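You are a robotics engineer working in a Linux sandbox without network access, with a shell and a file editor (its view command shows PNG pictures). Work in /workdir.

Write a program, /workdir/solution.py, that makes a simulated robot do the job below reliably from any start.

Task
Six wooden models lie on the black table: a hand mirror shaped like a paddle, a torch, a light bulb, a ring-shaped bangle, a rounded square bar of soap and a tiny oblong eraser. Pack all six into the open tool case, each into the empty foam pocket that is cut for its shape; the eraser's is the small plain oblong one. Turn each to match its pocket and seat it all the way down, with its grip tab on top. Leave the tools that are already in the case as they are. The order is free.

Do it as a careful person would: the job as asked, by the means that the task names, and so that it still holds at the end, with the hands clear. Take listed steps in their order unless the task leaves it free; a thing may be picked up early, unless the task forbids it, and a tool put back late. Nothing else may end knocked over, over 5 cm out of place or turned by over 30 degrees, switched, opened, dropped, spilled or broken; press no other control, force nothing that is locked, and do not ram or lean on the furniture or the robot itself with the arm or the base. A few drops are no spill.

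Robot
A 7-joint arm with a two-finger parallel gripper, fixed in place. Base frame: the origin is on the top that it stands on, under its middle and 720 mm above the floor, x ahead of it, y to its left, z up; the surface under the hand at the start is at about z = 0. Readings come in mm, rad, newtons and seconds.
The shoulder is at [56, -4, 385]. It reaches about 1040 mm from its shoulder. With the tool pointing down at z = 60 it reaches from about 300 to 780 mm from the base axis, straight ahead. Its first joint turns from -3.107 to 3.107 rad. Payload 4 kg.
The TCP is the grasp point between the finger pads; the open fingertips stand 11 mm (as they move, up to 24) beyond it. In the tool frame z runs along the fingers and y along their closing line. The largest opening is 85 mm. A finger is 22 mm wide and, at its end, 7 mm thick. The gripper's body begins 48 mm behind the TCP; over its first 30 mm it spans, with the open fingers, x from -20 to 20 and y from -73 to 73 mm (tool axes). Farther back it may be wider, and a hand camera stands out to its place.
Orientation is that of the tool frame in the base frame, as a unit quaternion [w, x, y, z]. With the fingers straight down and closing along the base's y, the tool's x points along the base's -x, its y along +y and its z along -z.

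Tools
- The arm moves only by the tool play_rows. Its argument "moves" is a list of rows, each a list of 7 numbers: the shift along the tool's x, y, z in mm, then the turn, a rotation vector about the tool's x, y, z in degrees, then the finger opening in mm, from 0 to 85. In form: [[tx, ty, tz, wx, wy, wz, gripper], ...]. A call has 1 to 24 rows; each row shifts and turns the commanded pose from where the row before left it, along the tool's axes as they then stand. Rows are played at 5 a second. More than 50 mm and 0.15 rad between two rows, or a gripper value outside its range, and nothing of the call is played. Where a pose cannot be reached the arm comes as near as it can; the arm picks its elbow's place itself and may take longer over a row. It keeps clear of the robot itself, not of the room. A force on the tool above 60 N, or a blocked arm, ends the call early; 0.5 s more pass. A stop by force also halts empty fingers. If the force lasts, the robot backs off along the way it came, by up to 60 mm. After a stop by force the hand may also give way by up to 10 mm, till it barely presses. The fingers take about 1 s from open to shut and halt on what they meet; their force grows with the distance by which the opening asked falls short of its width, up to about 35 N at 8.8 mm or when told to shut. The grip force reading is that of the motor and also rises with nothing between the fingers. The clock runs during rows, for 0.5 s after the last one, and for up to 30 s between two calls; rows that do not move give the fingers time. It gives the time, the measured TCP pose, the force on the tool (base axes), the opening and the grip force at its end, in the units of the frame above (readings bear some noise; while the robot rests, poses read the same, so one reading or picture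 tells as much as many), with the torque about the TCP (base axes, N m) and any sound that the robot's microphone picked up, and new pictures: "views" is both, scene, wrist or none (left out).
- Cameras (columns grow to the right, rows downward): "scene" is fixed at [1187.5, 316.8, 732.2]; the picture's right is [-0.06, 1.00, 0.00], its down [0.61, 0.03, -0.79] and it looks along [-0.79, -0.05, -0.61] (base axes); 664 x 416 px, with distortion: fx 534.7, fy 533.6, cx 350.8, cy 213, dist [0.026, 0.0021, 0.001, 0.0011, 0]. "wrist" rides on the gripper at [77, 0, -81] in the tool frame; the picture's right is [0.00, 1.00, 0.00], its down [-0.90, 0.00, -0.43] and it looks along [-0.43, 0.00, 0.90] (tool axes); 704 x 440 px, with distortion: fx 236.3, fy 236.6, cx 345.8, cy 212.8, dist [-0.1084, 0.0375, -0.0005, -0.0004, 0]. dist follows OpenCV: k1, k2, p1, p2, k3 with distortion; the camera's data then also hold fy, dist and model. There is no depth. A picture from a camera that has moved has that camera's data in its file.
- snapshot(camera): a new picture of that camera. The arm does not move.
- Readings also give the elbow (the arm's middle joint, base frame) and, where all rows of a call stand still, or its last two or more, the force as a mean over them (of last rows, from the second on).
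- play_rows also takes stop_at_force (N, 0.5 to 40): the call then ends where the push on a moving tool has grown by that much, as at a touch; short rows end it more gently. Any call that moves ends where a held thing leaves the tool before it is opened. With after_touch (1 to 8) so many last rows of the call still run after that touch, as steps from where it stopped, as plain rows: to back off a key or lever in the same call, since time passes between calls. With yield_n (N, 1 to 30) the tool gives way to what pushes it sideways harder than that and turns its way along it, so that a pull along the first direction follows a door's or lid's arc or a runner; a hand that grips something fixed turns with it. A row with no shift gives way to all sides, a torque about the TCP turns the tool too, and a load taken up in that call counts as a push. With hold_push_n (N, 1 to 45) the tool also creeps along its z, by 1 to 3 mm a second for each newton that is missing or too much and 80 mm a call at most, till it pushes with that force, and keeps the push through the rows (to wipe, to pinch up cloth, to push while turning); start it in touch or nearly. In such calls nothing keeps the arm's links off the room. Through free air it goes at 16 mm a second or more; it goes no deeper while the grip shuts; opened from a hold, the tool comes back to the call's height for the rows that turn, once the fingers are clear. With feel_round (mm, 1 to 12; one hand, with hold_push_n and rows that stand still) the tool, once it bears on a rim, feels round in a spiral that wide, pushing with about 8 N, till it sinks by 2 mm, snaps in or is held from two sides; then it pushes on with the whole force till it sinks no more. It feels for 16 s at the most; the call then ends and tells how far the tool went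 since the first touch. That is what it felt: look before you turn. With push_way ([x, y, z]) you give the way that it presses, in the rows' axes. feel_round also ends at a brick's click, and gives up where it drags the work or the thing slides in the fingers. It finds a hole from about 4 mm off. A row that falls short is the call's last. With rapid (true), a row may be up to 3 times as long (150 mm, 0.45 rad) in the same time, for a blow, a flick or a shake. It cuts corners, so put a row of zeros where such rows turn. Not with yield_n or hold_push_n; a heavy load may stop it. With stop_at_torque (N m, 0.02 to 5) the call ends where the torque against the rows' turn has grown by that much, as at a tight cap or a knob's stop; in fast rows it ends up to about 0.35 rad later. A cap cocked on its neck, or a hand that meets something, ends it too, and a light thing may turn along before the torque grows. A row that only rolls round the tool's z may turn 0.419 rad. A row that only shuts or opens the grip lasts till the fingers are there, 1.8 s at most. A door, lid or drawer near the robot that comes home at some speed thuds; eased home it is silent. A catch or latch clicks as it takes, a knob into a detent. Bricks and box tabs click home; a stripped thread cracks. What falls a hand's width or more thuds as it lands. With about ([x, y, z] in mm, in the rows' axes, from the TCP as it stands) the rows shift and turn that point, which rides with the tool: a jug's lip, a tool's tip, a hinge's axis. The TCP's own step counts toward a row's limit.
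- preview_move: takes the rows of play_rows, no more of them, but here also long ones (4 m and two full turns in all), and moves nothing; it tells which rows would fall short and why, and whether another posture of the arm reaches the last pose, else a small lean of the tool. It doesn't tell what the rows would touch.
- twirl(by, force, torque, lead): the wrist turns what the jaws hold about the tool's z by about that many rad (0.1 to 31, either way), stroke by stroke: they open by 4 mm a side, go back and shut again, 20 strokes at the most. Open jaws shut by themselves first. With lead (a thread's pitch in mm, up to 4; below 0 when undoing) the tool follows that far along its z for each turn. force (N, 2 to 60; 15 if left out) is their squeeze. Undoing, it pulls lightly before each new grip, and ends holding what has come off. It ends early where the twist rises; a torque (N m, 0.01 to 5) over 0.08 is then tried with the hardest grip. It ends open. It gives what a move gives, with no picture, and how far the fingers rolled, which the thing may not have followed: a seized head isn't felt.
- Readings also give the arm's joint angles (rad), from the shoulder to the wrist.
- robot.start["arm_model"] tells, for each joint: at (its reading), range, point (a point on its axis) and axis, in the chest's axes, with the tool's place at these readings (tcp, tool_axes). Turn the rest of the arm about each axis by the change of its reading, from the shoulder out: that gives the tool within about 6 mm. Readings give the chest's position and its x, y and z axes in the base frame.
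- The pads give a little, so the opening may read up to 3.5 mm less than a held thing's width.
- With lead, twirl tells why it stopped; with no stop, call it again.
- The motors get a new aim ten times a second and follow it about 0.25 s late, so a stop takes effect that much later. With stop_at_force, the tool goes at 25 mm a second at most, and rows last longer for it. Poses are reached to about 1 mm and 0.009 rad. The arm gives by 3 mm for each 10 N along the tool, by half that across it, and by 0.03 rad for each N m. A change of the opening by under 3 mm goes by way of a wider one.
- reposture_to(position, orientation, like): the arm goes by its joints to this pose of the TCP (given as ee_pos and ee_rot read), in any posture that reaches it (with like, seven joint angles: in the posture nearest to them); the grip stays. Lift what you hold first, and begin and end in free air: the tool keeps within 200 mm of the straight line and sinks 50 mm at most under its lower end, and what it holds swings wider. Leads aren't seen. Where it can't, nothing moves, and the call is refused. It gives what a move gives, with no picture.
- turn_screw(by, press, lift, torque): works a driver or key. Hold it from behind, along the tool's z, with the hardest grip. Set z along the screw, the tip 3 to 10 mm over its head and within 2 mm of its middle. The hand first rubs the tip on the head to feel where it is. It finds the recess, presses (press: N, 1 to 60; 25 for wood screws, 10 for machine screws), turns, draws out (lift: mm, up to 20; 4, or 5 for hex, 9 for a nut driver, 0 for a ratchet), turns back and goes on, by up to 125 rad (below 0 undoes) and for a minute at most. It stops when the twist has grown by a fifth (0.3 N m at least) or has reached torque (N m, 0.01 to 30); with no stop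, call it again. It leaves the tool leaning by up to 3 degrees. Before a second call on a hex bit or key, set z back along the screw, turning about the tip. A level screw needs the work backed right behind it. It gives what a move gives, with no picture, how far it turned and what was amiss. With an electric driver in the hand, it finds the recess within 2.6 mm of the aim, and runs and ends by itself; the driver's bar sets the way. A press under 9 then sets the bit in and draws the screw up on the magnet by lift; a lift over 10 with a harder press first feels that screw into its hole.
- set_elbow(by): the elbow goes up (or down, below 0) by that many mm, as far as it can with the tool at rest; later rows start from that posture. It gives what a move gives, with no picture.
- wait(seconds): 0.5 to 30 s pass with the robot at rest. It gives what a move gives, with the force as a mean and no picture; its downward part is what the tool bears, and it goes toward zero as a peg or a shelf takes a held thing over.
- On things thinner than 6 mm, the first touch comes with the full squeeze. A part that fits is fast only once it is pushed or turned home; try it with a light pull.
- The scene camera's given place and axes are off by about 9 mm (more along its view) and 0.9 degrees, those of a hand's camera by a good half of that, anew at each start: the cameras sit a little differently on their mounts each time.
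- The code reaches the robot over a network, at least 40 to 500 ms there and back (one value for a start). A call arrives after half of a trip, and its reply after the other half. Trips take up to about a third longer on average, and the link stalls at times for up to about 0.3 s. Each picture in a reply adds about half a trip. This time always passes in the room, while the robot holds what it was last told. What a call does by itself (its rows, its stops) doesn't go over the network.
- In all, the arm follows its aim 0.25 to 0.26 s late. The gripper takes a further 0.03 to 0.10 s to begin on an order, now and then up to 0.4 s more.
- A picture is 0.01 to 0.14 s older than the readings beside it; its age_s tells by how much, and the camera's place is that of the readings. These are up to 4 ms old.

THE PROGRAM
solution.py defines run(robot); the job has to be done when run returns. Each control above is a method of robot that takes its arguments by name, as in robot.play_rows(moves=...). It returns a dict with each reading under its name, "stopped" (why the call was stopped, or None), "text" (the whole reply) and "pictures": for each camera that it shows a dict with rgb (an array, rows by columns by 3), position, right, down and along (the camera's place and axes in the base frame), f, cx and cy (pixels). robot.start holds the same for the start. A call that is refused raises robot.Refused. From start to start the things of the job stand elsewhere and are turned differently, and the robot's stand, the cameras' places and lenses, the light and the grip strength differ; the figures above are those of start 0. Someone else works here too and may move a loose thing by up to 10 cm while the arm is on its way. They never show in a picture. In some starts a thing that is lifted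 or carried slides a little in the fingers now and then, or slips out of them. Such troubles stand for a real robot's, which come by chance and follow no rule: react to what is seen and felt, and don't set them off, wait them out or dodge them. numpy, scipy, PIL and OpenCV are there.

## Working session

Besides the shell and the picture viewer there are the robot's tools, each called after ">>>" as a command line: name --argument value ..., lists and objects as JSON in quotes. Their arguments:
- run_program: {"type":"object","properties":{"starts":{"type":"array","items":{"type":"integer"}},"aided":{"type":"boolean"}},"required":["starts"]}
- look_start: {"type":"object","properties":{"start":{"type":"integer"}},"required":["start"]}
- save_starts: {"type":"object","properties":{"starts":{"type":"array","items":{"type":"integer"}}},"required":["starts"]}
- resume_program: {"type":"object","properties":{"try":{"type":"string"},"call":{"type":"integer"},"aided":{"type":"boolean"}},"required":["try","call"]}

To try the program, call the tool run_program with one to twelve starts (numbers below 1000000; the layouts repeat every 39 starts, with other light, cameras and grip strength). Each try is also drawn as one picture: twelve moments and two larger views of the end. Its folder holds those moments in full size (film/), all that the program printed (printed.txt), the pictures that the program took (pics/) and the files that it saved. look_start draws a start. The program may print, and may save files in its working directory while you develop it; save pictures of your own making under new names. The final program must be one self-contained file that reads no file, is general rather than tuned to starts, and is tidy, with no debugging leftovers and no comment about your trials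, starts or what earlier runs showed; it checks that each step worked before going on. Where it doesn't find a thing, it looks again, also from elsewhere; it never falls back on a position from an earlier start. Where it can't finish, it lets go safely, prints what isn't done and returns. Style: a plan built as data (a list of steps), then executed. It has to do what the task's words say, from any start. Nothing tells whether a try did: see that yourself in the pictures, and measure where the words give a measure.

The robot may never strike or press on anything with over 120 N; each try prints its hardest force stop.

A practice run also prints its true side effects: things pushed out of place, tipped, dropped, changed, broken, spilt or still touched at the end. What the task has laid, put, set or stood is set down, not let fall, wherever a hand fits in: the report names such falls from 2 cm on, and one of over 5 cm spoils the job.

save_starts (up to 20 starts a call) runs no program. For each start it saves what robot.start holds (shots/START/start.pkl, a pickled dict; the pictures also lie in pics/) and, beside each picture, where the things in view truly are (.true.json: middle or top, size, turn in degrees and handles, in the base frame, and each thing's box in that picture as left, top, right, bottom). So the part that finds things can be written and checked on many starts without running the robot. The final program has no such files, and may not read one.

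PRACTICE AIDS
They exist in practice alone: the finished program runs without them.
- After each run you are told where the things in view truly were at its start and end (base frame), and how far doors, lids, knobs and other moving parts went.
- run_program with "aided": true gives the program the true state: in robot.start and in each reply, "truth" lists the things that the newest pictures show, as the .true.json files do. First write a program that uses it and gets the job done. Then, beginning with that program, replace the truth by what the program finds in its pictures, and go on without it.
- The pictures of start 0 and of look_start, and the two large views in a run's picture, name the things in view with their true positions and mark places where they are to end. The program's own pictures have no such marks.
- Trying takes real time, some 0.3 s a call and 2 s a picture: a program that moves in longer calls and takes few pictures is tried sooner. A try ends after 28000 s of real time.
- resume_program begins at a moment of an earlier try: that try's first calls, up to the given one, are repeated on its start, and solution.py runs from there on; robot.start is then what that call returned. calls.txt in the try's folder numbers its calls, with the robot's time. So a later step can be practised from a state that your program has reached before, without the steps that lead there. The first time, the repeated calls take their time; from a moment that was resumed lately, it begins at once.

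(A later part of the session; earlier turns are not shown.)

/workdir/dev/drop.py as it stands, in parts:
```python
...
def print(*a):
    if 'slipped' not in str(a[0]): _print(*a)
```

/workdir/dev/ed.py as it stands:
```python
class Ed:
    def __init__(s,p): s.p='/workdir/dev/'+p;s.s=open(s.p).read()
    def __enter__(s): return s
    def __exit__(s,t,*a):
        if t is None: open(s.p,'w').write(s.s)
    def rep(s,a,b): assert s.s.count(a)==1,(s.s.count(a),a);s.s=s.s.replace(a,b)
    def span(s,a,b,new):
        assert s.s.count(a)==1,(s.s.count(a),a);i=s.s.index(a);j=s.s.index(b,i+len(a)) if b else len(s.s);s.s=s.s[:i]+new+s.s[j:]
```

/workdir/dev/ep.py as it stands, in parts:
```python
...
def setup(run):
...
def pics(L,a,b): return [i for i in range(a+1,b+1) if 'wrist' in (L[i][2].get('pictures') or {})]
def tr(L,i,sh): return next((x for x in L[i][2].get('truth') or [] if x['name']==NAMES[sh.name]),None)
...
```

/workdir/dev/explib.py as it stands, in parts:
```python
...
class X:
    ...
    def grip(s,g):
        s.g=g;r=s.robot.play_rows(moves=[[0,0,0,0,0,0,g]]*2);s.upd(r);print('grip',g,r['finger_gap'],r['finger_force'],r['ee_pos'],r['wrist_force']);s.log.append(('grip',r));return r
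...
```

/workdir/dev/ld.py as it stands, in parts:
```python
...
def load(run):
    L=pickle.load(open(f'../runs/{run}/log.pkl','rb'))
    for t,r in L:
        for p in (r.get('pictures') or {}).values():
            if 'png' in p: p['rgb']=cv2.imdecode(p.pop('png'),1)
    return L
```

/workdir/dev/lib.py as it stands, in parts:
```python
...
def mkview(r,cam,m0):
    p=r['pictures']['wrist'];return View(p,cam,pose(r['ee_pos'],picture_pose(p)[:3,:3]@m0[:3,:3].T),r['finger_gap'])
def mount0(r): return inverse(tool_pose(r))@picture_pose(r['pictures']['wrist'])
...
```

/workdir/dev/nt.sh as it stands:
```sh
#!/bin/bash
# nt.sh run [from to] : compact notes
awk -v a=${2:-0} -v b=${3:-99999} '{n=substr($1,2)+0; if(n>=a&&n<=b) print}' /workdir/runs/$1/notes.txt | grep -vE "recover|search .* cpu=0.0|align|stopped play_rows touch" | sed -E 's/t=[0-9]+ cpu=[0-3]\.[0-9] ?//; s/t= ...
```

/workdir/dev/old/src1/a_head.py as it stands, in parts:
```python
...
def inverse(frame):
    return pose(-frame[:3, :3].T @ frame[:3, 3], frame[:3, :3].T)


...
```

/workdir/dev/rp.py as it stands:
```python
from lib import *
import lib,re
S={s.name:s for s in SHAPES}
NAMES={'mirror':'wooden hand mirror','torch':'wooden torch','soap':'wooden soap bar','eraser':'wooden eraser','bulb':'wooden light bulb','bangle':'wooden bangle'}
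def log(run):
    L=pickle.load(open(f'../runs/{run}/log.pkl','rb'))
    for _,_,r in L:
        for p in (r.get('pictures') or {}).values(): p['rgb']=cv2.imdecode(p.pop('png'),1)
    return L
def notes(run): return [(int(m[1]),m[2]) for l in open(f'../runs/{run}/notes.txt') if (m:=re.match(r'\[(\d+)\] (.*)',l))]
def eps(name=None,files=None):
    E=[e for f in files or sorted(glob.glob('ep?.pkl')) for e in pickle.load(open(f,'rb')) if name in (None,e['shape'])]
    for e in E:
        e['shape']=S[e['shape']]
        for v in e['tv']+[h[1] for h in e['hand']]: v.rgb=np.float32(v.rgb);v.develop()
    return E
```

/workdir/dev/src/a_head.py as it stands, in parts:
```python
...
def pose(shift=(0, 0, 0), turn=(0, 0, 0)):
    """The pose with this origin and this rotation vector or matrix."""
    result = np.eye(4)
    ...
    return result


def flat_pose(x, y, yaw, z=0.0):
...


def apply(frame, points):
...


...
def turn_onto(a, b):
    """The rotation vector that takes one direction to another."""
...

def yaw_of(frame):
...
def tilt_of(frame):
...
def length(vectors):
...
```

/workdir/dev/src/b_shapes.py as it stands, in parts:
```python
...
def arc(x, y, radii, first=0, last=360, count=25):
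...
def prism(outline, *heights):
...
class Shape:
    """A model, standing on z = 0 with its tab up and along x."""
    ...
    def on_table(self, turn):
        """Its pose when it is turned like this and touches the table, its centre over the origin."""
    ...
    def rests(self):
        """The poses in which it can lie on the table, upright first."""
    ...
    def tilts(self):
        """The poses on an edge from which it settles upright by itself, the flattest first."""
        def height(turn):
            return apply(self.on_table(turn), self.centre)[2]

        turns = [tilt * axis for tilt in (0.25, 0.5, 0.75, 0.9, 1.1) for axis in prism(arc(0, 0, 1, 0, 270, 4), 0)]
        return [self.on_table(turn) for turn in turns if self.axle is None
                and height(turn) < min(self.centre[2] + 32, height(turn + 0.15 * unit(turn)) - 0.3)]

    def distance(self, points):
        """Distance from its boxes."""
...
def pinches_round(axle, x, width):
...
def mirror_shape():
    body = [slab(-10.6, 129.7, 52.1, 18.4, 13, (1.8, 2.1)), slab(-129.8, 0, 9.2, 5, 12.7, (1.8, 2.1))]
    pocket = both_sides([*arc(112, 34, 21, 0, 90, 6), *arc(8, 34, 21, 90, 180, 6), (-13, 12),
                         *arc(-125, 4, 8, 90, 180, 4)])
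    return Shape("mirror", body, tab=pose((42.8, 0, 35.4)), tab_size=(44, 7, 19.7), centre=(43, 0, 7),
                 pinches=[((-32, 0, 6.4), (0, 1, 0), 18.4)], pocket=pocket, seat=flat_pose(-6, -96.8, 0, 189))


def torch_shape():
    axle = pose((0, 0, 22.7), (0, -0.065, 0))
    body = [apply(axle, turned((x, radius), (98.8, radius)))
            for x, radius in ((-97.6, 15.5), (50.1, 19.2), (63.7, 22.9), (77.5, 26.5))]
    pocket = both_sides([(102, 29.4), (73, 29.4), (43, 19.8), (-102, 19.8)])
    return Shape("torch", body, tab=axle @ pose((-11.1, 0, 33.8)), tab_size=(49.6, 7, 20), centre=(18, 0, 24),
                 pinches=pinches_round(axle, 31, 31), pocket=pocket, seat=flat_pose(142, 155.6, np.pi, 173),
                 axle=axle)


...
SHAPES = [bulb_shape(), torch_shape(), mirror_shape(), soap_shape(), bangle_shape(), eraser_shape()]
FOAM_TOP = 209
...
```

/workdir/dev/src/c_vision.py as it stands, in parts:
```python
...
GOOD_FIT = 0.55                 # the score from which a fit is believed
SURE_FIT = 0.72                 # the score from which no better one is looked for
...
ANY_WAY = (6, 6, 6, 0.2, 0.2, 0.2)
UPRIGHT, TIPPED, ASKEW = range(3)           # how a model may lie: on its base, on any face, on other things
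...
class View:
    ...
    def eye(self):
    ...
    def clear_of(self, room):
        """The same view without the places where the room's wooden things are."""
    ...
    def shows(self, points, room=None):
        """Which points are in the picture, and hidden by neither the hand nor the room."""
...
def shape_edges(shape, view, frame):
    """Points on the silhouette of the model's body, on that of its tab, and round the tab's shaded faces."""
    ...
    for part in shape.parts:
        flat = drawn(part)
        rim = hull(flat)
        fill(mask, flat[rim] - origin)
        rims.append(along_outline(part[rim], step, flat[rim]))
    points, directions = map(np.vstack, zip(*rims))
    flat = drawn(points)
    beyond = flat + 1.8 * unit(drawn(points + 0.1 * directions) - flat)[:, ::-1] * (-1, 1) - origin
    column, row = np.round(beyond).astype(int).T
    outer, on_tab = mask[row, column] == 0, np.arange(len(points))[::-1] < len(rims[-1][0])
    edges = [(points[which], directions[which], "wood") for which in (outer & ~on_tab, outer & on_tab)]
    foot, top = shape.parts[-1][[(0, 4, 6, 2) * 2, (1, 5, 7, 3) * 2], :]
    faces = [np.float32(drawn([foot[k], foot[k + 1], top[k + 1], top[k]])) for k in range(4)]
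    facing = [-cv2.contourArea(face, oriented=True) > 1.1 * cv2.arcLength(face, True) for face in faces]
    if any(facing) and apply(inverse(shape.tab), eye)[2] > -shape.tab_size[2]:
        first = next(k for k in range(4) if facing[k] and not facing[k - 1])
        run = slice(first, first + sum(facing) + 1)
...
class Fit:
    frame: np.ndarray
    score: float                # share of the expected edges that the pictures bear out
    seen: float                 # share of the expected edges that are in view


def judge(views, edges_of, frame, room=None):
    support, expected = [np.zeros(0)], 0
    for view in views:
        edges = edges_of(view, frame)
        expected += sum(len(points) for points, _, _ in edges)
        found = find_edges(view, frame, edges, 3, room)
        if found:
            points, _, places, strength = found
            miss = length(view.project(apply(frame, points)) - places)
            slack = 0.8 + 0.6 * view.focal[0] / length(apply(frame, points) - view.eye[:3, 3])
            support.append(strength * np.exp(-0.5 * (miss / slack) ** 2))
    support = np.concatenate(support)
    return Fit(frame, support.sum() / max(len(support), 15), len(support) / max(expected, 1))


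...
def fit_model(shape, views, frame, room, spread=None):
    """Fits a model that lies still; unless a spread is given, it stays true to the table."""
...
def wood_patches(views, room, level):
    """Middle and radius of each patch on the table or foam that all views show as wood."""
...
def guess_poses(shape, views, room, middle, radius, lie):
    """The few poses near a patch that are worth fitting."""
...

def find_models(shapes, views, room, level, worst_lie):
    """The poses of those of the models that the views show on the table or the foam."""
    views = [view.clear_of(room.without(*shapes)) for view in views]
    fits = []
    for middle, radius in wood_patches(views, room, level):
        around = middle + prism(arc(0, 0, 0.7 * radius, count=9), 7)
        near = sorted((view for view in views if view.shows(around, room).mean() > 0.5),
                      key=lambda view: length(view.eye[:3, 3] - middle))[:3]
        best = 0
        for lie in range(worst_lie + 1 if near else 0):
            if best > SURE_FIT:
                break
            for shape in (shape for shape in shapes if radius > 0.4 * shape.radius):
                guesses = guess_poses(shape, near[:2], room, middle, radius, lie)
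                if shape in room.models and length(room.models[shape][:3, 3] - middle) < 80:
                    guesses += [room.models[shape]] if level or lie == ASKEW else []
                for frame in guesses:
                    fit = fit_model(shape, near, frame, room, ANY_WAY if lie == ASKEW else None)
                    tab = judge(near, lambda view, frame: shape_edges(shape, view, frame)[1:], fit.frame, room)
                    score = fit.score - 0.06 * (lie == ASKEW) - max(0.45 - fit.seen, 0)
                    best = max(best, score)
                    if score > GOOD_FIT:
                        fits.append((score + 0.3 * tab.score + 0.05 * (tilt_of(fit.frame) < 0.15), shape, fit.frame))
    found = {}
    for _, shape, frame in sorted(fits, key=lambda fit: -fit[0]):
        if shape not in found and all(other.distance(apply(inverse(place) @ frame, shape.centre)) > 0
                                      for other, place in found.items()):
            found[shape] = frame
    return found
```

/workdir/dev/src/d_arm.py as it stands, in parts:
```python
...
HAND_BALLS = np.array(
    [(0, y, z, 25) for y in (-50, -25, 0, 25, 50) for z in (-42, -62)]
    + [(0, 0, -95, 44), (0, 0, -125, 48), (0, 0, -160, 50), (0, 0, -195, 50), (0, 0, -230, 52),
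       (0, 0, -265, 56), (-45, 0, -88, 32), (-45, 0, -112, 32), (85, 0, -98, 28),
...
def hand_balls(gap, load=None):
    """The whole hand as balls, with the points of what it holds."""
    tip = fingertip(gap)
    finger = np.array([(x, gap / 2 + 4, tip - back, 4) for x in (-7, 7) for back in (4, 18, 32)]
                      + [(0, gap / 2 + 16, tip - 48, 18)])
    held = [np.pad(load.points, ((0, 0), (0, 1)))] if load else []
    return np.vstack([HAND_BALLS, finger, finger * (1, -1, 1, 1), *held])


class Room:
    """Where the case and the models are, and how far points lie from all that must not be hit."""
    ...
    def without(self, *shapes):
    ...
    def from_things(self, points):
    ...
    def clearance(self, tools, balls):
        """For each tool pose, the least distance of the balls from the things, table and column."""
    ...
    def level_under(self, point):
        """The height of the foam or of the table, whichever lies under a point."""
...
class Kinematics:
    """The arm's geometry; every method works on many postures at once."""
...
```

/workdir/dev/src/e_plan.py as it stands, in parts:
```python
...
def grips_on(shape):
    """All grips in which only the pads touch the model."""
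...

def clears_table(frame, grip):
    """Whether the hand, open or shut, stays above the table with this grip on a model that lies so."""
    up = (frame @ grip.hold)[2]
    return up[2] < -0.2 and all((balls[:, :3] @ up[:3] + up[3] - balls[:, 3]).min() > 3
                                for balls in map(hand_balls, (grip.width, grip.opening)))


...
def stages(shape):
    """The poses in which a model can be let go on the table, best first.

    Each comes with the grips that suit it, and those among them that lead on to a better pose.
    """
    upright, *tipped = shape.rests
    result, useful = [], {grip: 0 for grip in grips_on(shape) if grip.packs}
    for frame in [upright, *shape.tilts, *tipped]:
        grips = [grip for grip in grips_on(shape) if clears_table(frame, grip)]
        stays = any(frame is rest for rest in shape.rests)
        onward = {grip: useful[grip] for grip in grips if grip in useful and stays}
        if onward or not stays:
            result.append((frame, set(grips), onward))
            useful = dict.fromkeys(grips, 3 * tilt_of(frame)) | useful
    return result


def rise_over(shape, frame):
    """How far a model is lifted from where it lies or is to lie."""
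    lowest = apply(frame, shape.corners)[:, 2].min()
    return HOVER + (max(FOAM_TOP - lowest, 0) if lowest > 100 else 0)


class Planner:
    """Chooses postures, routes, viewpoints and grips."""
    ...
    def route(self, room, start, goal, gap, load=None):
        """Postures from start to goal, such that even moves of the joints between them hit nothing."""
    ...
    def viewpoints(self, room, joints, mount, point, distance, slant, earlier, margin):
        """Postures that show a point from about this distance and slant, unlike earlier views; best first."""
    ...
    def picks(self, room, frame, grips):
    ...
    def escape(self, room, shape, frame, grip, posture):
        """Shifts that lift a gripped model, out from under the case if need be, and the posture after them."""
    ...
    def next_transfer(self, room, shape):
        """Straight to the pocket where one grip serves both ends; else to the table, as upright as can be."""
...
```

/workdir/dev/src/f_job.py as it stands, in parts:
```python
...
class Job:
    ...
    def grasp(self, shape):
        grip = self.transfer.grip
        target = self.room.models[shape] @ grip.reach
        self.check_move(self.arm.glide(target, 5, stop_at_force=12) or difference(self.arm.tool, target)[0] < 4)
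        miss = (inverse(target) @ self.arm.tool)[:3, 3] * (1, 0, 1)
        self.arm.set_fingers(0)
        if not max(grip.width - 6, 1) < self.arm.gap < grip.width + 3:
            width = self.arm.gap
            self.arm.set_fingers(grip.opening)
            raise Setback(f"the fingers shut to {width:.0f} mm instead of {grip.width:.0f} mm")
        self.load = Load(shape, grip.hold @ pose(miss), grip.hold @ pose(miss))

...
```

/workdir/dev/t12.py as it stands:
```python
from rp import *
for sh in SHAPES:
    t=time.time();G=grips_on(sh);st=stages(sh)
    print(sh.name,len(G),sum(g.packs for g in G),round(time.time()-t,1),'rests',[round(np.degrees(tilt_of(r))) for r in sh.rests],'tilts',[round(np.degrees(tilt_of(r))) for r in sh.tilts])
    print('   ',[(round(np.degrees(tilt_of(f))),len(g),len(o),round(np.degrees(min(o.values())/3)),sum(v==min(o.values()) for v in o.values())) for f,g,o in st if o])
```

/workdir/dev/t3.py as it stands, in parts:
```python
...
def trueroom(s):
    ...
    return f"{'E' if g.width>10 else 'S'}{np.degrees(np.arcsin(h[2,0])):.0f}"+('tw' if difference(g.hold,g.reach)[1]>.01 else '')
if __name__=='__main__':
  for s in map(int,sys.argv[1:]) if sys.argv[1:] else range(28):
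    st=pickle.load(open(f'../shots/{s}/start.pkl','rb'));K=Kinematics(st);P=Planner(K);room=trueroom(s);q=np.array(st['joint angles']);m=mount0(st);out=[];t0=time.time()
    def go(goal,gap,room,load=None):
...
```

View /workdir/dev/m1.png

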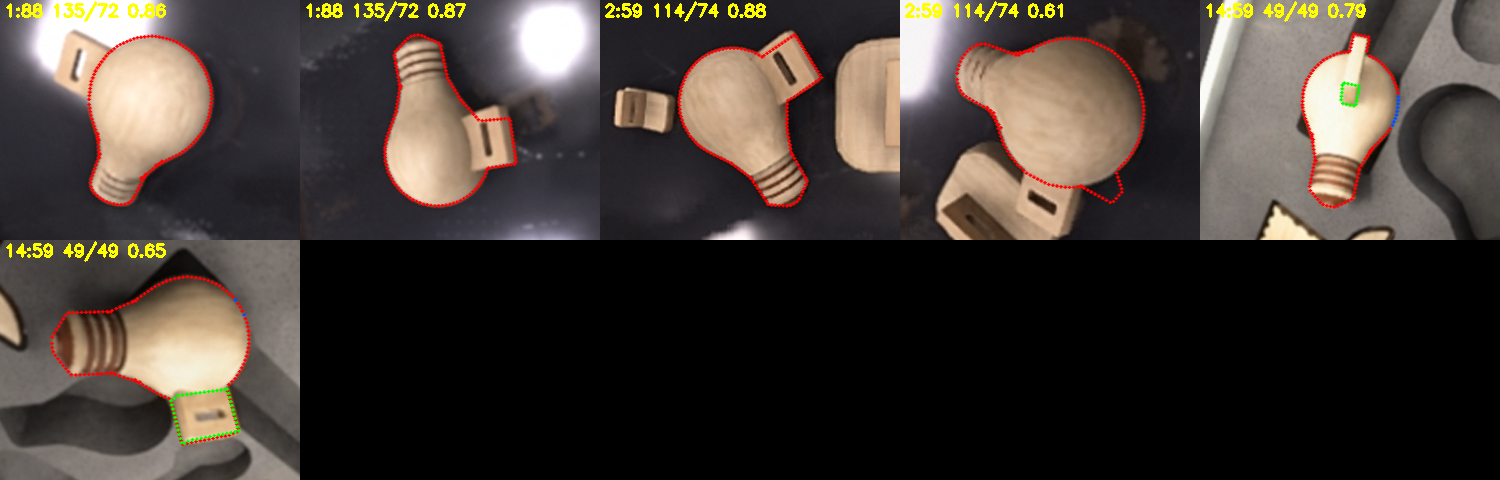

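```bash
cd /workdir/dev; export OMP_NUM_THREADS=1 OPENBLAS_NUM_THREADS=1; cat > /tmp/e1.py <<'EOF'
from ed import Ed
with Ed('src/c_vision.py') as e:
    e.rep("column, row = np.round(beyond).astype(int).T","column, row = np.clip(np.round(beyond), 0, size - 1).astype(int).T")
    e.rep("""    seen: float                 # share of the expected edges that are in view
""","""    seen: float                 # share of the expected edges that are in view
    count: int                  # number of points that were compared
""")
    e.rep("""    return Fit(frame, support.sum() / max(len(support), 15), len(support) / max(expected, 1))
""","""    count = max(len(support), 15)
    return Fit(frame, support.sum() / count, len(support) / max(expected, 1), count)


def judge_tab(shape, views, frame, room):
    return judge(views, lambda view, frame: shape_edges(shape, view, frame)[1:], frame, room)
""")
    e.span("def find_models(",None,'''def roll_to_tab(shape, views, frame, room):
    """Rolls a round model till the most of its tab is borne out."""
    rolled = [frame @ shape.axle @ pose(turn=(roll, 0, 0)) @ inverse(shape.axle)
              for roll in np.radians(np.arange(0, 360, 3))]
    fits = [judge_tab(shape, views, frame, room) for frame in rolled]
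    return max(fits, key=lambda fit: (fit.score - 0.25) * fit.count).frame


def fits_on_patch(shape, views, room, middle, radius, lie):
    """The ways in which a model may make up a patch of wood, their scores cut where they are in doubt."""
    def fitted(frame):
        fit = fit_model(shape, views, frame, room, ANY_WAY if lie == ASKEW else None)
        return replace(fit, score=fit.score - 0.06 * (lie == ASKEW) - max(0.45 - fit.seen, 0))

    guesses = guess_poses(shape, views[:2], room, middle, radius, lie)
    if shape in room.models and length(room.models[shape][:3, 3] - middle) < 80 and (middle[2] or lie == ASKEW):
        guesses.append(room.models[shape])
    fits = sorted(map(fitted, guesses), key=lambda fit: -fit.score)
    if shape.axle is not None:
        fits = [fitted(roll_to_tab(shape, views, fit.frame, room)) for fit in fits[:1] if fit.score > 0.42]
    return [fit for fit in fits if fit.score > GOOD_FIT]


def find_models(shapes, views, room, level, worst_lie):
    """The poses of those of the models that the views show on the table or the foam."""
    views = [view.clear_of(room.without(*shapes)) for view in views]
    patches, ranking, found = [], [], {}
    for middle, radius in wood_patches(views, room, level):
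        around = middle + prism(arc(0, 0, 0.7 * radius, count=9), 7)
        near = [view for view in views if view.shows(around, room).mean() > 0.5]
        patches.append((sorted(near, key=lambda view: length(view.eye[:3, 3] - middle))[:3], middle, radius))
    for shape in shapes:
        for lie in range(worst_lie + 1):
            fits = [(fit, judge_tab(shape, near, fit.frame, room)) for near, middle, radius in patches
                    if near and radius > 0.4 * shape.radius
                    for fit in fits_on_patch(shape, near, room, middle, radius, lie)]
            ranking += [(fit.score + 0.3 * tab.score + 0.05 * (tilt_of(fit.frame) < 0.15), shape, fit.frame)
                        for fit, tab in fits]
            if any(fit.score > SURE_FIT for fit, _ in fits):
                break
    for _, shape, frame in sorted(ranking, key=lambda entry: -entry[0]):
        if shape not in found and all(other.distance(apply(inverse(place) @ frame, shape.centre)) > 0
                                      for other, place in found.items()):
            found[shape] = frame
    return found
''')
EOF
PYTHONPATH=. python /tmp/e1.py
cat > t14.py <<'EOF'
"""t14 runs... : replay every inspection of these runs against the truth (others at their earlier estimates)"""
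from ep import *
import sys
MID={'mirror':18,'torch':29,'soap':19.5,'eraser':15.5,'bulb':38,'bangle':16}
for run in sys.argv[1:]:
    L,N,m0,cam,case=setup(run);room=Room(case);prev=0;out=[];n=0;T=0
    for i,t in N:
        w=t.split()
        if w[0] in('REFUSED','QERR','SOUND','stopped'): continue
        V=lambda:[mkview(L[k][2],cam,m0) for k in pics(L,prev,i)]
        if w[0]=='survey_table':
            t0=time.time();room.models.update(find_models(SHAPES,V(),room,0,UPRIGHT));out.append(f'survey {len(room.models)} {time.time()-t0:.0f}s')
        if w[0]=='grasp': room.models.pop(S[w[1]],None)
        if w[0]=='confirm' and 'goal=[' in G and float(G.split('goal=[')[1].split(']')[0].split(',')[2])>100: room.models[S[w[1]]]=case@S[w[1]].seat
        if w[0]=='choose_grip': G=t
        if w[0]=='inspect' and i<560:
            sh=S[w[1]];tt=tr(L,i,sh)
            if tt:
                t0=time.time();F=find_models([sh],V(),room,room.level_under(np.array(tt['centre'])),ASKEW).get(sh);T+=time.time()-t0;n+=1
                if F is None: out.append(f'{i}:{sh.name}:NONE')
                else:
                    room.models[sh]=F;e=length(apply(F,(0,0,MID[sh.name]))-tt['centre']);d=np.degrees(tilt_of(F))
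                    if e>3 or abs(d-tt['tilt'])>4.5: out.append(f"{i}:{sh.name} {e:.0f}mm {d:.0f}/{tt['tilt']}")
        prev=i
    print(run,n,f'{T/max(n,1):.1f}s',out,flush=True)
EOF
(python t14.py 007_start1 007_start14 007_start7 006_start4 006_start5 > o1.txt 2>&1 &) ; python t14.py 007_start2 006_start9 006_start12 006_start26 > o2.txt 2>&1; sleep 5; cat o1.txt o2.txt; grep -h QERR ../runs/00[67]*/notes.txt | wc -l;  grep -h QERR ../runs/00[67]*/notes.txt | head -20
```

```text
007_start1 16 2.1s ['survey 6 13s', '293:soap 3mm 29/36']
007_start2 25 1.6s ['survey 6 10s']
006_start9 8 0.9s ['survey 6 11s']
006_start12 7 0.9s ['survey 6 13s']
006_start26 17 0.9s ['survey 6 13s', '104:torch 2mm 111/117', '115:torch 2mm 112/117']
2
[346] QERR [0.1, 0.02, -0.02, -0.06, 0.09, 0.02, 0.21]
[320] QERR [0.19, -0.01, 0.18, 0.01, 0.0, -0.0, -0.0]
```

```bash
cd /workdir/dev; export OMP_NUM_THREADS=1 OPENBLAS_NUM_THREADS=1; sleep 30; cat o1.txt; python t13.py 007_start1:293:soap 007_start2:217:torch 007_start2:497:bangle 006_start26:104:torch 007_start2:110:bulb
```

```text
007_start1 16 2.1s ['survey 6 13s', '293:soap 3mm 29/36']
```

View /workdir/dev/m1.png

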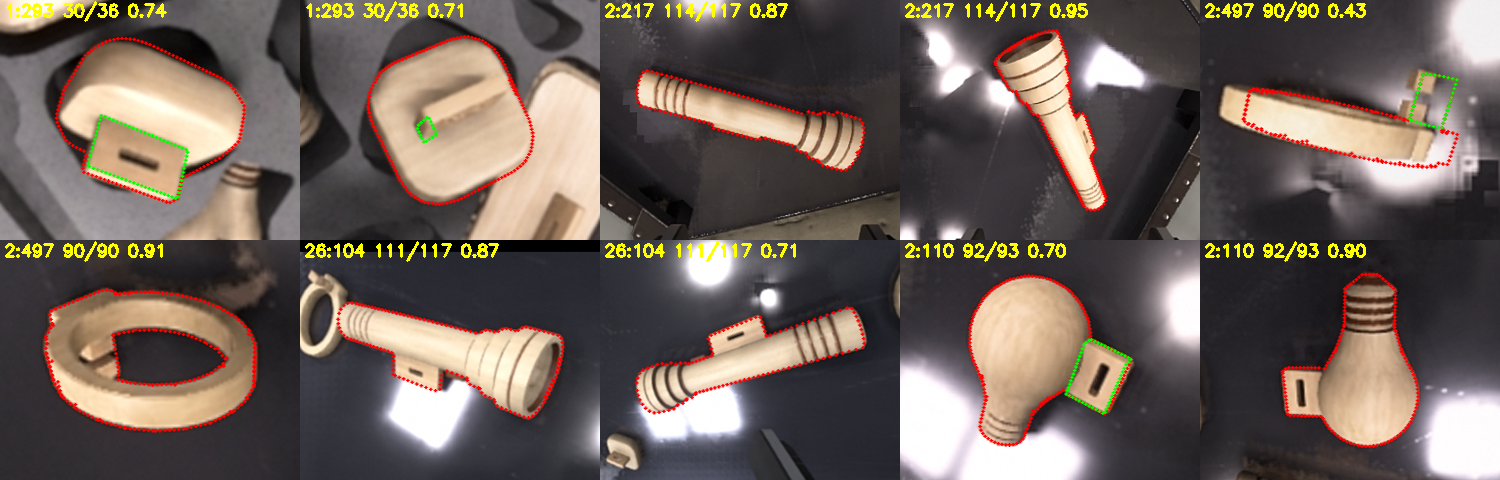

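```bash
cd /workdir/dev; cat o1.txt; ps aux | grep t14 | head -3; ./nt.sh 007_start2 40 240 | head -50
```

```text
007_start1 16 2.1s ['survey 6 13s', '293:soap 3mm 29/36']
agent     2944  0.0  0.0   4320  2680 ?        S    15:25   0:00 grep t14
[41] approach bulb [0 0.9 -0.5] yaw -0.3 tilt 3.3/2 true [18 259 38] z [-1 78]
[43] grasp bulb (25.8 30.8 [-0.3 0.3 -0.2])
[45] ml  ([-0.1 0.3 0.2 0.1 0.1 -0.4] '[0.4 -0 -1.2] yaw -0 tilt 3/3 true [17 261 83] z [43 122]' 25.8 '0.58/0.7')
[46] DROP bulb [-182 604 189]
[47] SOUND heard: thud
[53] search bulb cpu=24.9 
[59] inspect bulb cpu=7.8 [-3.6 -0.6 -10.4] yaw -2.5 tilt 114.4/74 true [70 414 27] z [-19 72]
[59] grip bulb w=56 lean=-7 goal=[64 695 20] tilt=82 
[67] approach bulb [-3.6 -0.6 -10.3] yaw -2.2 tilt 113.4/74 true [70 414 27] z [-19 72]
[69] grasp bulb (53.5 30.2 [-1 -1.2 4.9])
[71] ml  ([0.3 0.3 -0.6 -0 0 0.1] '[-9.3 2.1 -0.9] yaw -9.3 tilt 113.5/120 true [75 411 65] z [15 115]' 53.5 '0.10/0.7')
[77] ml  ([0.2 0.2 -0.6 -0 0 0.1] '[6.6 -5.6 -2] yaw 0.4 tilt 82.2/89 true [200 548 74] z [43 105]' 53.5 '0.12/0.6')
[79] ml  ([0.2 0.2 -0.6 -0 0 0.1] '[6.7 -6.1 -2] yaw 0.4 tilt 82.2/89 true [200 548 37] z [6 68]' 53.5 '0.14/0.7')
[82] lower  ([0.2 -0.4 0.1 0.2 0.1 -0.1] [0.4 -0.3 0.3])
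[84] confirm bulb ('[6.4 -5.7 -10.1] yaw 0.4 tilt 82.2/89 true [200 548 37] z [6 68]' 'seat' [0.2 -0.4 0.1 0.2 0.1 -0.1] 0.35)
[90] inspect bulb cpu=5.9 [0.5 1.2 0.7] yaw -1.2 tilt 91.9/93 true [190 555 22] z [-20 64]
[90] grip bulb w=26 lean=50 goal=[71 79 165] tilt=0 
[100] SETBACK approach it has been moved
[110] inspect bulb cpu=13.4 [1.2 0.9 0.1] yaw -1.3 tilt 91.8/93 true [190 555 22] z [-20 64]
[110] grip bulb w=26 lean=50 goal=[71 79 165] tilt=0 
[115] SETBACK approach it has been moved
[125] inspect bulb cpu=13 [1 0.9 0.2] yaw -1.3 tilt 92.2/93 true [190 555 22] z [-20 64]
[125] grip bulb w=26 lean=50 goal=[71 79 165] tilt=0 
[129] SETBACK approach it has been moved
[139] inspect bulb cpu=13 [1.3 0.9 0.1] yaw -1.3 tilt 92.1/93 true [190 555 22] z [-20 64]
[139] grip bulb w=26 lean=50 goal=[71 79 165] tilt=0 
[144] SETBACK approach it has been moved
[154] inspect bulb cpu=11.7 [1.1 1 0.3] yaw -1.3 tilt 92.2/93 true [190 555 22] z [-20 64]
[154] grip bulb w=26 lean=50 goal=[71 79 165] tilt=0 
[159] SETBACK approach it has been moved
[169] inspect bulb cpu=10.9 [1.2 1.1 0] yaw -1.3 tilt 92.2/93 true [190 555 22] z [-20 64]
[169] grip bulb w=26 lean=50 goal=[71 79 165] tilt=0 
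[173] SETBACK approach it has been moved
[183] inspect torch cpu=5.9 [-1.1 0.2 -0.5] yaw -0.7 tilt 0.3/0 true [296 455 29] z [0 58]
[183] grip torch w=50 lean=15 goal=[142 156 173] tilt=0 
[191] approach torch [-1 0.4 -0.6] yaw -0.6 tilt 0.2/0 true [296 455 29] z [0 58]
[193] grasp torch (50.1 30.5 [-0.5 -0.1 0.8])
[195] ml  ([0 0.3 -0.3 0.1 0 -0.3] '[0.2 0 -0.5] yaw -0.4 tilt 0.2/0 true [294 455 74] z [45 103]' 50.1 '0.85/0.9')
[200] DROP torch [163 327 335]
[210] search torch cpu=9.8 
[217] inspect torch [-1.5 0 1.9] yaw 0.5 tilt 114.2/117 true [539 511 18] z [-27 64]
[217] grip torch w=31 lean=-3 goal=[195 589 20] tilt=86 
[222] approach torch [-1.4 0.1 1.8] yaw 0.5 tilt 114.3/117 true [539 511 18] z [-27 64]
[225] SETBACK grasp the fingers shut to 35 mm instead of 31 mm
[232] inspect torch [-0.5 0.5 1.4] yaw -0.6 tilt 115.2/117 true [536 511 18] z [-27 64]
[232] grip torch w=31 lean=6 goal=[195 589 20] tilt=86 
[239] approach torch [-0.4 0.6 1.4] yaw -0.5 tilt 114.5/117 true [536 511 18] z [-27 64]
```

```bash
cd /workdir/dev; export OMP_NUM_THREADS=1 OPENBLAS_NUM_THREADS=1; python t12.py; cat > /tmp/a.py <<'EOF'
from rp import *
for sh in SHAPES: print(sh.name,[(round(np.degrees(tilt_of(r))),np.round(r[2,:3],1).tolist(),round(apply(r,sh.centre)[2])) for r in sh.rests] if sh.axle is None else '')
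EOF
PYTHONPATH=. python /tmp/a.py; cat o1.txt; grep -l "slipped" ../runs/00[3-6]*/printed.txt; grep -h "slipped\|slid" ../runs/00[3-6]*/printed.txt
```

```text
bulb 708 80 0.3 rests [0, 28, 28, 55, 55, 82, 82, 109, 109] tilts []
    [(0, 377, 80, 0, 80), (28, 361, 348, 0, np.int64(348)), (28, 360, 348, 0, np.int64(348)), (55, 275, 272, 0, np.int64(263)), (55, 274, 271, 0, np.int64(263)), (82, 27, 19, 0, np.int64(17)), (82, 27, 19, 0, np.int64(17)), (109, 52, 8, 82, np.int64(8)), (109, 52, 8, 82, np.int64(8))]
torch 619 60 0.4 rests [0, 29, 29, 57, 57, 86, 86, 114, 114] tilts []
    [(0, 362, 60, 0, 60), (29, 358, 342, 0, np.int64(342)), (29, 352, 336, 0, np.int64(336)), (57, 111, 85, 0, np.int64(69)), (57, 102, 83, 0, np.int64(67)), (86, 72, 42, 0, np.int64(14)), (86, 66, 39, 0, np.int64(14)), (114, 60, 34, 57, np.int64(4)), (114, 58, 31, 57, np.int64(4))]
mirror 490 80 0.2 rests [0, 90, 90, 154, 154] tilts [14, 14, 14, 29, 29]
    [(0, 338, 80, 0, 80), (90, 22, 22, 0, np.int64(20)), (90, 22, 22, 0, np.int64(20))]
soap 792 80 0.7 rests [0, 90, 90, 90, 90, 120, 120, 144, 144, 180] tilts [14, 14, 14, 14, 29, 29, 29, 29, 43, 43, 43, 43, 52, 52, 52, 52, 63, 63, 63, 63]
    [(0, 412, 80, 0, 80), (90, 127, 106, 0, np.int64(62)), (90, 88, 67, 0, np.int64(20)), (90, 88, 67, 0, np.int64(20)), (90, 127, 106, 0, np.int64(62)), (120, 74, 50, 14, np.int64(3)), (120, 74, 50, 14, np.int64(3)), (144, 78, 38, 43, np.int64(5)), (144, 78, 66, 43, np.int64(5)), (180, 184, 180, 90, np.int64(80))]
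bangle 484 76 0.6 rests [0, 90, 90, 90, 90, 90, 90, 90, 164] tilts [14, 14, 14, 14, 29, 29, 29, 29, 43, 43, 43, 43, 52, 52, 52, 52, 63, 63, 63]
    [(0, 322, 76, 0, 76), (90, 48, 28, 14, np.int64(24)), (90, 51, 51, 0, np.int64(46)), (90, 110, 87, 0, np.int64(80)), (90, 57, 57, 0, np.int64(52)), (90, 62, 62, 0, np.int64(57)), (90, 48, 48, 0, np.int64(23)), (164, 74, 29, 90, np.int64(6))]
eraser 920 80 0.5 rests [0, 93, 93, 127, 127, 180] tilts [14, 14, 14, 14, 29, 29, 29, 29, 43, 43, 43, 43, 52, 52, 63, 63]
    [(0, 328, 80, 0, 80), (93, 91, 53, 0, np.int64(25)), (93, 91, 53, 0, np.int64(25)), (127, 86, 36, 29, np.int64(4)), (127, 86, 38, 29, np.int64(4)), (180, 184, 106, 93, np.int64(16))]
007_start1 16 2.1s ['survey 6 13s', '293:soap 3mm 29/36']
007_start14 11 11.7s ['survey 6 14s']
../runs/006_start10/printed.txt
../runs/006_start4/printed.txt
../runs/006_start9/printed.txt
pack the bulb: it slipped out of the fingers
pack the torch: it slipped out of the fingers
pack the mirror: it slipped out of the fingers
pack the soap: it slipped out of the fingers
pack the torch: it slipped out of the fingersTraceback (most recent call last):
  File "/tmp/a.py", line 1, in <module>
    from rp import *
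  File "/workdir/dev/rp.py", line 1, in <module>
    from lib import *
  File "/workdir/dev/lib.py", line 2, in <module>
    for f in sorted(glob.glob(os.path.dirname(os.path.abspath(__file__))+'/src/*.py')): exec(compile(open(f).read(),f,'exec'))
                                                                                        ~~~~^^^^^^^^^^^^^^^^^^^^^^^^^^^^^^^^^^
  File "/workdir/dev/src/a_head.py", line 12, in <module>
    import cv2
ModuleNotFoundError: No module named 'cv2'
```

```bash
cd /workdir/dev; export OMP_NUM_THREADS=1 OPENBLAS_NUM_THREADS=1; cat > e1.py <<'EOF'
from ed import Ed
with Ed('src/d_arm.py') as e:
    e.rep("""    [(0, y, z, 25) for y in (-50, -25, 0, 25, 50) for z in (-42, -62)]
""","""    [(0, y, -62, 25) for y in (-50, -25, 0, 25, 50)] + [(0, -50, -42, 25), (0, 50, -42, 25)]
""")
    e.rep("+ [(0, gap / 2 + 16, tip - 48, 18)])","+ [(0, gap / 2 + 16, tip - 48, 18), (0, min(gap / 2 + 16, 50), -42, 25)])")
with Ed('src/b_shapes.py') as e:
    e.rep("pinches_round(axle, 31, 31)","pinches_round(axle, 31, 33)")
    e.rep("""    return Shape("mirror", body, tab=pose((42.8, 0, 35.4)), tab_size=(44, 7, 19.7), centre=(43, 0, 7),
                 pinches=[((-32, 0, 6.4), (0, 1, 0), 18.4)], pocket=pocket, seat=flat_pose(-6, -96.8, 0, 189))""",
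"""    pinches = [((-32, 0, 6.4), (0, 1, 0), 18.4), *(((43, y, 6.5), (0, 0, 1), 13) for y in (-43, 43))]
    return Shape("mirror", body, tab=pose((42.8, 0, 35.4)), tab_size=(44, 7, 19.7), centre=(43, 0, 7),
                 pinches=pinches, pocket=pocket, seat=flat_pose(-6, -96.8, 0, 189))""")
with Ed('src/f_job.py') as e:
    e.rep("< self.arm.gap < grip.width + 3:","< self.arm.gap < grip.width + 4:")
EOF
python e1.py; python t12.py | sed 's/np.int64//g'; cat o1.txt
```

```text
bulb 788 80 0.4 rests [0, 28, 28, 55, 55, 82, 82, 109, 109] tilts []
    [(0, 405, 80, 0, 80), (28, 377, 364, 0, (364)), (28, 378, 366, 0, (366)), (55, 275, 272, 0, (263)), (55, 274, 271, 0, (263)), (82, 27, 19, 0, (17)), (82, 27, 19, 0, (17)), (109, 52, 8, 82, (8)), (109, 52, 8, 82, (8))]
torch 746 60 0.4 rests [0, 29, 29, 57, 57, 86, 86, 114, 114] tilts []
    [(0, 397, 60, 0, 60), (29, 378, 354, 0, (354)), (29, 380, 354, 0, (354)), (57, 123, 91, 0, (69)), (57, 124, 93, 0, (69)), (86, 80, 48, 0, (14)), (86, 86, 47, 0, (14)), (114, 72, 36, 57, (4)), (114, 77, 43, 57, (4))]
mirror 700 80 0.5 rests [0, 90, 90, 154, 154] tilts [14, 14, 14, 29, 29]
    [(0, 338, 80, 0, 80), (90, 125, 94, 0, (20)), (90, 125, 94, 0, (20)), (154, 87, 10, 29, (10)), (154, 87, 87, 29, (10))]
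soap 928 80 0.8 rests [0, 90, 90, 90, 90, 120, 120, 144, 144, 180] tilts [14, 14, 14, 14, 29, 29, 29, 29, 43, 43, 43, 43, 52, 52, 52, 52, 63, 63, 63, 63]
    [(0, 428, 80, 0, 80), (90, 159, 138, 0, (68)), (90, 107, 86, 0, (20)), (90, 107, 86, 0, (20)), (90, 159, 138, 0, (68)), (120, 92, 68, 14, (4)), (120, 92, 68, 14, (4)), (144, 88, 48, 43, (9)), (144, 88, 76, 43, (9)), (180, 184, 180, 90, (80))]
bangle 612 76 0.6 rests [0, 90, 90, 90, 90, 90, 90, 90, 164] tilts [14, 14, 14, 14, 29, 29, 29, 29, 43, 43, 43, 43, 52, 52, 52, 52, 63, 63, 63]
    [(0, 322, 76, 0, 76), (90, 100, 78, 14, (30)), (90, 51, 51, 0, (46)), (90, 180, 148, 0, (80)), (90, 57, 57, 0, (52)), (90, 62, 62, 0, (57)), (90, 118, 118, 0, (23)), (164, 82, 37, 90, (6))]
eraser 928 80 0.5 rests [0, 93, 93, 127, 127, 180] tilts [14, 14, 14, 14, 29, 29, 29, 29, 43, 43, 43, 43, 52, 52, 63, 63]
    [(0, 328, 80, 0, 80), (93, 91, 53, 0, (25)), (93, 91, 53, 0, (25)), (127, 86, 36, 29, (4)), (127, 86, 38, 29, (4)), (180, 184, 106, 93, (16))]
007_start1 16 2.1s ['survey 6 13s', '293:soap 3mm 29/36']
007_start14 11 11.7s ['survey 6 14s']
007_start7 2 1.6s ['survey 6 14s']
```

```bash
cd /workdir/dev; export OMP_NUM_THREADS=1 OPENBLAS_NUM_THREADS=1; cat > e2.py <<'EOF'
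from rp import *
sh=S['bangle']
G=[g for g in grips_on(sh) if g.width>60]
ang=lambda v:round(np.degrees(np.arctan2(v[1],v[2])))
print(sorted({ang(-g.hold[:3,2]) for g in G}))
for f in [sh.rests[-1],*sh.tilts[-7:]]:
    a=sorted({ang(-g.hold[:3,2])%360 for g in G if clears_table(f,g)})
    print(f[2,:3],ang(f[2,:3]),apply(f,sh.centre)[2].round(),a)
EOF
python e2.py
```

```text
[-180, -175, -170, -165, -160, -155, -150, -145, -140, -135, -130, -125, -120, -115, -110, -105, -100, -95, -90, -85, -80, -75, -70, -65, -60, -55, -50, -45, -40, -35, -30, -25, -20, -15, -10, -5, 0, 5, 10, 15, 20, 25, 30, 35, 40, 45, 50, 55, 60, 65, 70, 75, 80, 85, 90, 95, 100, 105, 110, 115, 120, 125, 130, 135, 140, 145, 150, 155, 160, 165, 170, 175]
[ 0.   -0.27 -0.96] -164 16.0 [140, 145, 150, 155, 160, 165, 170, 175, 180, 185, 190, 195, 200, 205, 210, 215, 220, 225, 230, 235, 240, 245, 250]
[0.   0.78 0.62] 52 34.0 [0, 5, 10, 15, 20, 25, 30, 35, 40, 45, 50, 55, 60, 65, 70, 75, 80, 85, 90, 95, 100, 105, 110, 115, 345, 350, 355]
[-0.78  0.    0.62] 0 31.0 []
[-0.   -0.78  0.62] -52 37.0 [0, 5, 10, 245, 250, 255, 260, 265, 270, 275, 280, 285, 290, 295, 300, 305, 310, 315, 320, 325, 330, 335, 340, 345, 350, 355]
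[ 0.78 -0.    0.62] 0 31.0 []
[0.   0.89 0.45] 63 36.0 [0, 5, 10, 15, 20, 25, 30, 35, 40, 45, 50, 55, 60, 65, 70, 75, 80, 85, 90, 95, 100, 105, 110, 115, 120, 125, 130, 355]
[-0.89  0.    0.45] 0 34.0 []
[ 0.89 -0.    0.45] 0 33.0 []
```

```bash
cd /workdir/dev; export OMP_NUM_THREADS=1 OPENBLAS_NUM_THREADS=1; cat o1.txt | tail -2; cat > e1.py <<'EOF'
from ed import Ed
with Ed('src/b_shapes.py') as e:
    e.rep("self.centre[2] + 32","self.centre[2] + 35")
with Ed('src/e_plan.py') as e:
    e.span("def clears_table(","def rise_over",'''def clears_table(frame, grip, margin):
    """Whether the hand, open or shut, stays above the table with this grip on a model that lies so."""
    up = (frame @ grip.hold)[2]
    return up[2] < -0.2 and all((balls[:, :3] @ up[:3] + up[3] - balls[:, 3]).min() > margin
                                for balls in map(hand_balls, (grip.width, grip.opening)))


@cache
def stages(shape):
    """The poses in which a model can be let go on the table, best first.

    Each comes with the grips that suit it, and those among them that lead on to a better pose.
    """
    steady = [rest for rest in shape.rests if apply(rest, shape.centre)[2] < shape.centre[2] + 22]
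    result, useful = [], {grip: 0 for grip in grips_on(shape) if grip.packs}
    for frame in [steady[0], *shape.tilts, *steady[1:]]:
        grips = [grip for grip in grips_on(shape) if clears_table(frame, grip, 3.5)]
        stays = any(frame is rest for rest in steady)
        onward = {grip: useful[grip] for grip in grips if grip in useful and stays}
        if onward or not stays:
            result.append((frame, set(grips), onward))
            useful = dict.fromkeys(grips, 3 * tilt_of(frame)) | useful
    return result


''')
    e.rep("if clears_table(frame, grip)]\n        picks","if clears_table(frame, grip, 1.5)]\n        picks")
EOF
python e1.py; python t12.py | sed 's/np.int64//g' | grep -A1 -E "^(mirror|bangle)"
cat > t15.py <<'EOF'
"""t15 shapes n [seed0] : offline planning from random landing poses"""
from t3 import *
import sys
S={s.name:s for s in SHAPES}
def scenario(sh,seed):
    rng=np.random.default_rng(seed+1000*SHAPES.index(sh));s=int(rng.integers(28))
    st=pickle.load(open(f'../shots/{s}/start.pkl','rb'));room=trueroom(s)
    for o in SHAPES[:SHAPES.index(sh)]: room.models[o]=room.case@o.seat
    a=(inverse(room.case)@room.models[sh])[:2,3];b=sh.seat[:2,3]
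    low=[r for r in sh.rests if apply(r,sh.centre)[2]<sh.centre[2]+22 and tilt_of(r)<3]
    if sh.name=='bulb': low=[sh.on_table(a_*sh.axle[:3,0]) for a_ in (0,1.33,-1.33,1.68,-1.68)]
    if sh.name=='torch': low=[sh.on_table(a_*sh.axle[:3,0]) for a_ in (0,2.05,-2.05)]
    while True:
        p=a+(b-a)*rng.uniform()+rng.normal(0,70,2);rest=low[0] if rng.uniform()<.3 else low[rng.integers(1,len(low))]
        foam=-300<p[0]<330 and -200<p[1]<240
        F=room.case@flat_pose(*p,rng.uniform(0,6.28),FOAM_TOP+.5 if foam else 0)@rest
        if room.without(sh).from_things(apply(F,sh.corners)).min()>0: return st,room,F,f"{sh.name} {seed} s{s} {p.round()} {'foam' if foam else 'table'} t{np.degrees(tilt_of(F)):.0f} y{np.degrees(yaw_of(inverse(room.case)@F)):.0f}"
def chain(sh,st,room,F):
    K=Kinematics(st);P=Planner(K);q=np.array(st['joint angles']);m=mount0(st);out=[];room.models[sh]=F
    for k in range(5):
        F=room.models[sh]
        v=next((v for v in P.viewpoints(room,q,m,apply(F,sh.centre),185+.4*sh.radius,.55,[],25)[:60:5] if P.route(room,q,v,85) is not None),None)
        if v is None: return out+['NOVIEW']
        q=v;t=P.next_transfer(room,sh,q) if P.next_transfer.__code__.co_argcount>3 else P.next_transfer(room,sh)
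        if t is None: return out+['NOGRIP']
        if P.route(room,q,t.ready,t.grip.opening) is None: return out+['NOROUTE']
        q=t.hover;G=room.case@t.goal
        if t.goal[2,3]>100: return out+['ok']
        out.append(f'w{t.grip.width:.0f}>{np.degrees(tilt_of(G)):.0f}')
        if sh.axle is None and tilt_of(G)<1.3: G=pose(G[:3,3]*(1,1,0),turn_onto(G[:3,2],(0,0,1)))@pose(turn=G[:3,:3])
        room.models[sh]=G
    return out+['LOOP']
if __name__=='__main__':
  for n in sys.argv[1].split(','):
    sh=S[n];R=[];t0=time.time()
    seeds=range(*map(int,sys.argv[2].split('-'))) if ',' not in sys.argv[2] else [int(x) for x in sys.argv[2].split(',') if x]
    for seed in seeds:
        st,room,F,d=scenario(sh,seed);o=chain(sh,st,room,F);R.append(len(o) if o[-1]=='ok' else 0)
        if o[-1]!='ok' or ',' in sys.argv[2]: print('  ',d,*o,flush=True)
    print(n,np.bincount(R),f'{(time.time()-t0)/len(R):.1f}s',flush=True)
EOF
(timeout 560 python t15.py bulb,mirror,bangle 30 > o1.txt 2>&1 &) ; timeout 560 python t15.py torch,soap,eraser 30 > o2.txt 2>&1; cat o1.txt o2.txt
```

```text
007_start7 2 1.6s ['survey 6 14s']
006_start4 17 2.3s ['survey 6 14s']
mirror 700 80 0.5 rests [0, 90, 90, 154, 154] tilts [14, 14, 14, 29, 29, 43, 43]
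    [(0, 334, 80, 0, 80), (154, 79, 2, 29, (2)), (154, 79, 79, 29, (2))]
--
bangle 612 76 0.6 rests [0, 90, 90, 90, 90, 90, 90, 90, 164] tilts [14, 14, 14, 14, 29, 29, 29, 29, 43, 43, 43, 43, 52, 52, 52, 52, 63, 63, 63, 63]
    [(0, 318, 76, 0, 76), (164, 82, 8, 63, (8))]
   bulb 0 s23 [-108.  302.] table t92 y-47 NOGRIP
bulb [ 1 19  8  2] 1.8s
   mirror 3 s22 [190. 359.] table t154 y46 NOGRIP
   mirror 15 s22 [177. 287.] table t0 y47 NOGRIP
   mirror 18 s8 [158. 270.] table t0 y66 NOGRIP
   torch 14 s16 [155. 301.] table t117 y171 NOGRIP
   torch 18 s24 [268. 380.] table t117 y-120 NOGRIP
torch [ 2  5 16  7] 5.0s
   soap 1 s9 [ 82. 245.] table t0 y-114 NOGRIP
   soap 8 s22 [-101.  244.] table t0 y30 NOGRIP
soap [ 2 15 13] 2.1s
   eraser 16 s19 [-124.  -74.] foam t127 y-47 NOGRIP
   eraser 17 s1 [-63.  59.] foam t93 y35 NOGRIP
eraser [ 2 12 13  3] 1.7s
```

```bash
cd /workdir/dev; export OMP_NUM_THREADS=1 OPENBLAS_NUM_THREADS=1; cat o1.txt | tail -n +6; cat > e2.py <<'EOF'
from t15 import *
for a in sys.argv[1:]:
    n,seed=a.split(':');sh=S[n];st,room,F,d=scenario(sh,int(seed));K=Kinematics(st);P=Planner(K);room=room.without(sh)
    G=[g for g in grips_on(sh) if clears_table(F,g,1.5)]
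    T=F@np.array([g.reach for g in G]);c=np.array([room.clearance(t[None],hand_balls(g.opening))[0] for t,g in zip(T,G)])
    cost,q=P.picks(room,F,G);ok=np.isfinite(cost)
    esc=sum(P.escape(room,sh,F,g,r)[0] is not None for g,r,o in list(zip(G,q,ok)) if o)
    print(d,'at',F[:3,3].round(),len(G),'clear',(c>0).sum(),'best',c.max().round(1),'reach',ok.sum(),{round(g.width) for g,o in zip(G,ok) if o},'escape',esc,[(round(np.degrees(tilt_of(s))),k) for s,u,_ in stages(sh) if (k:=sum(g in u for g,o in zip(G,ok) if o))])
EOF
python e2.py bulb:0 mirror:3 mirror:15 mirror:18 torch:14 torch:18 eraser:16 eraser:17
```

```text
mirror [ 3  2 13 12] 8.5s
bulb 0 s23 [-108.  302.] table t92 y-47 at [418. 363.  24.] 38 clear 0 best -3.8 reach 0 set() escape 0 []
mirror 3 s22 [190. 359.] table t154 y46 at [ 475. -663.   33.] 95 clear 18 best 3.6 reach 0 set() escape 0 []
mirror 15 s22 [177. 287.] table t0 y47 at [ 405. -648.    0.] 351 clear 14 best 9.4 reach 0 set() escape 0 []
mirror 18 s8 [158. 270.] table t0 y66 at [749. 158.   0.] 351 clear 7 best 2.8 reach 7 {7} escape 0 [(0, 5), (14, 7), (14, 4), (14, 7), (29, 7), (29, 7), (43, 7), (43, 7)]
torch 14 s16 [155. 301.] table t117 y171 at [670. 377.  32.] 82 clear 2 best 1.2 reach 0 set() escape 0 []
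torch 18 s24 [268. 380.] table t117 y-120 at [759. 507.  32.] 86 clear 28 best 17.4 reach 1 {33} escape 1 []
eraser 16 s19 [-124.  -74.] foam t127 y-47 at [ 778. -239.  230.] 250 clear 72 best 17.1 reach 0 set() escape 0 []
eraser 17 s1 [-63.  59.] foam t93 y35 at [444. 164. 222.] 236 clear 5 best 5.6 reach 0 set() escape 0 []
```

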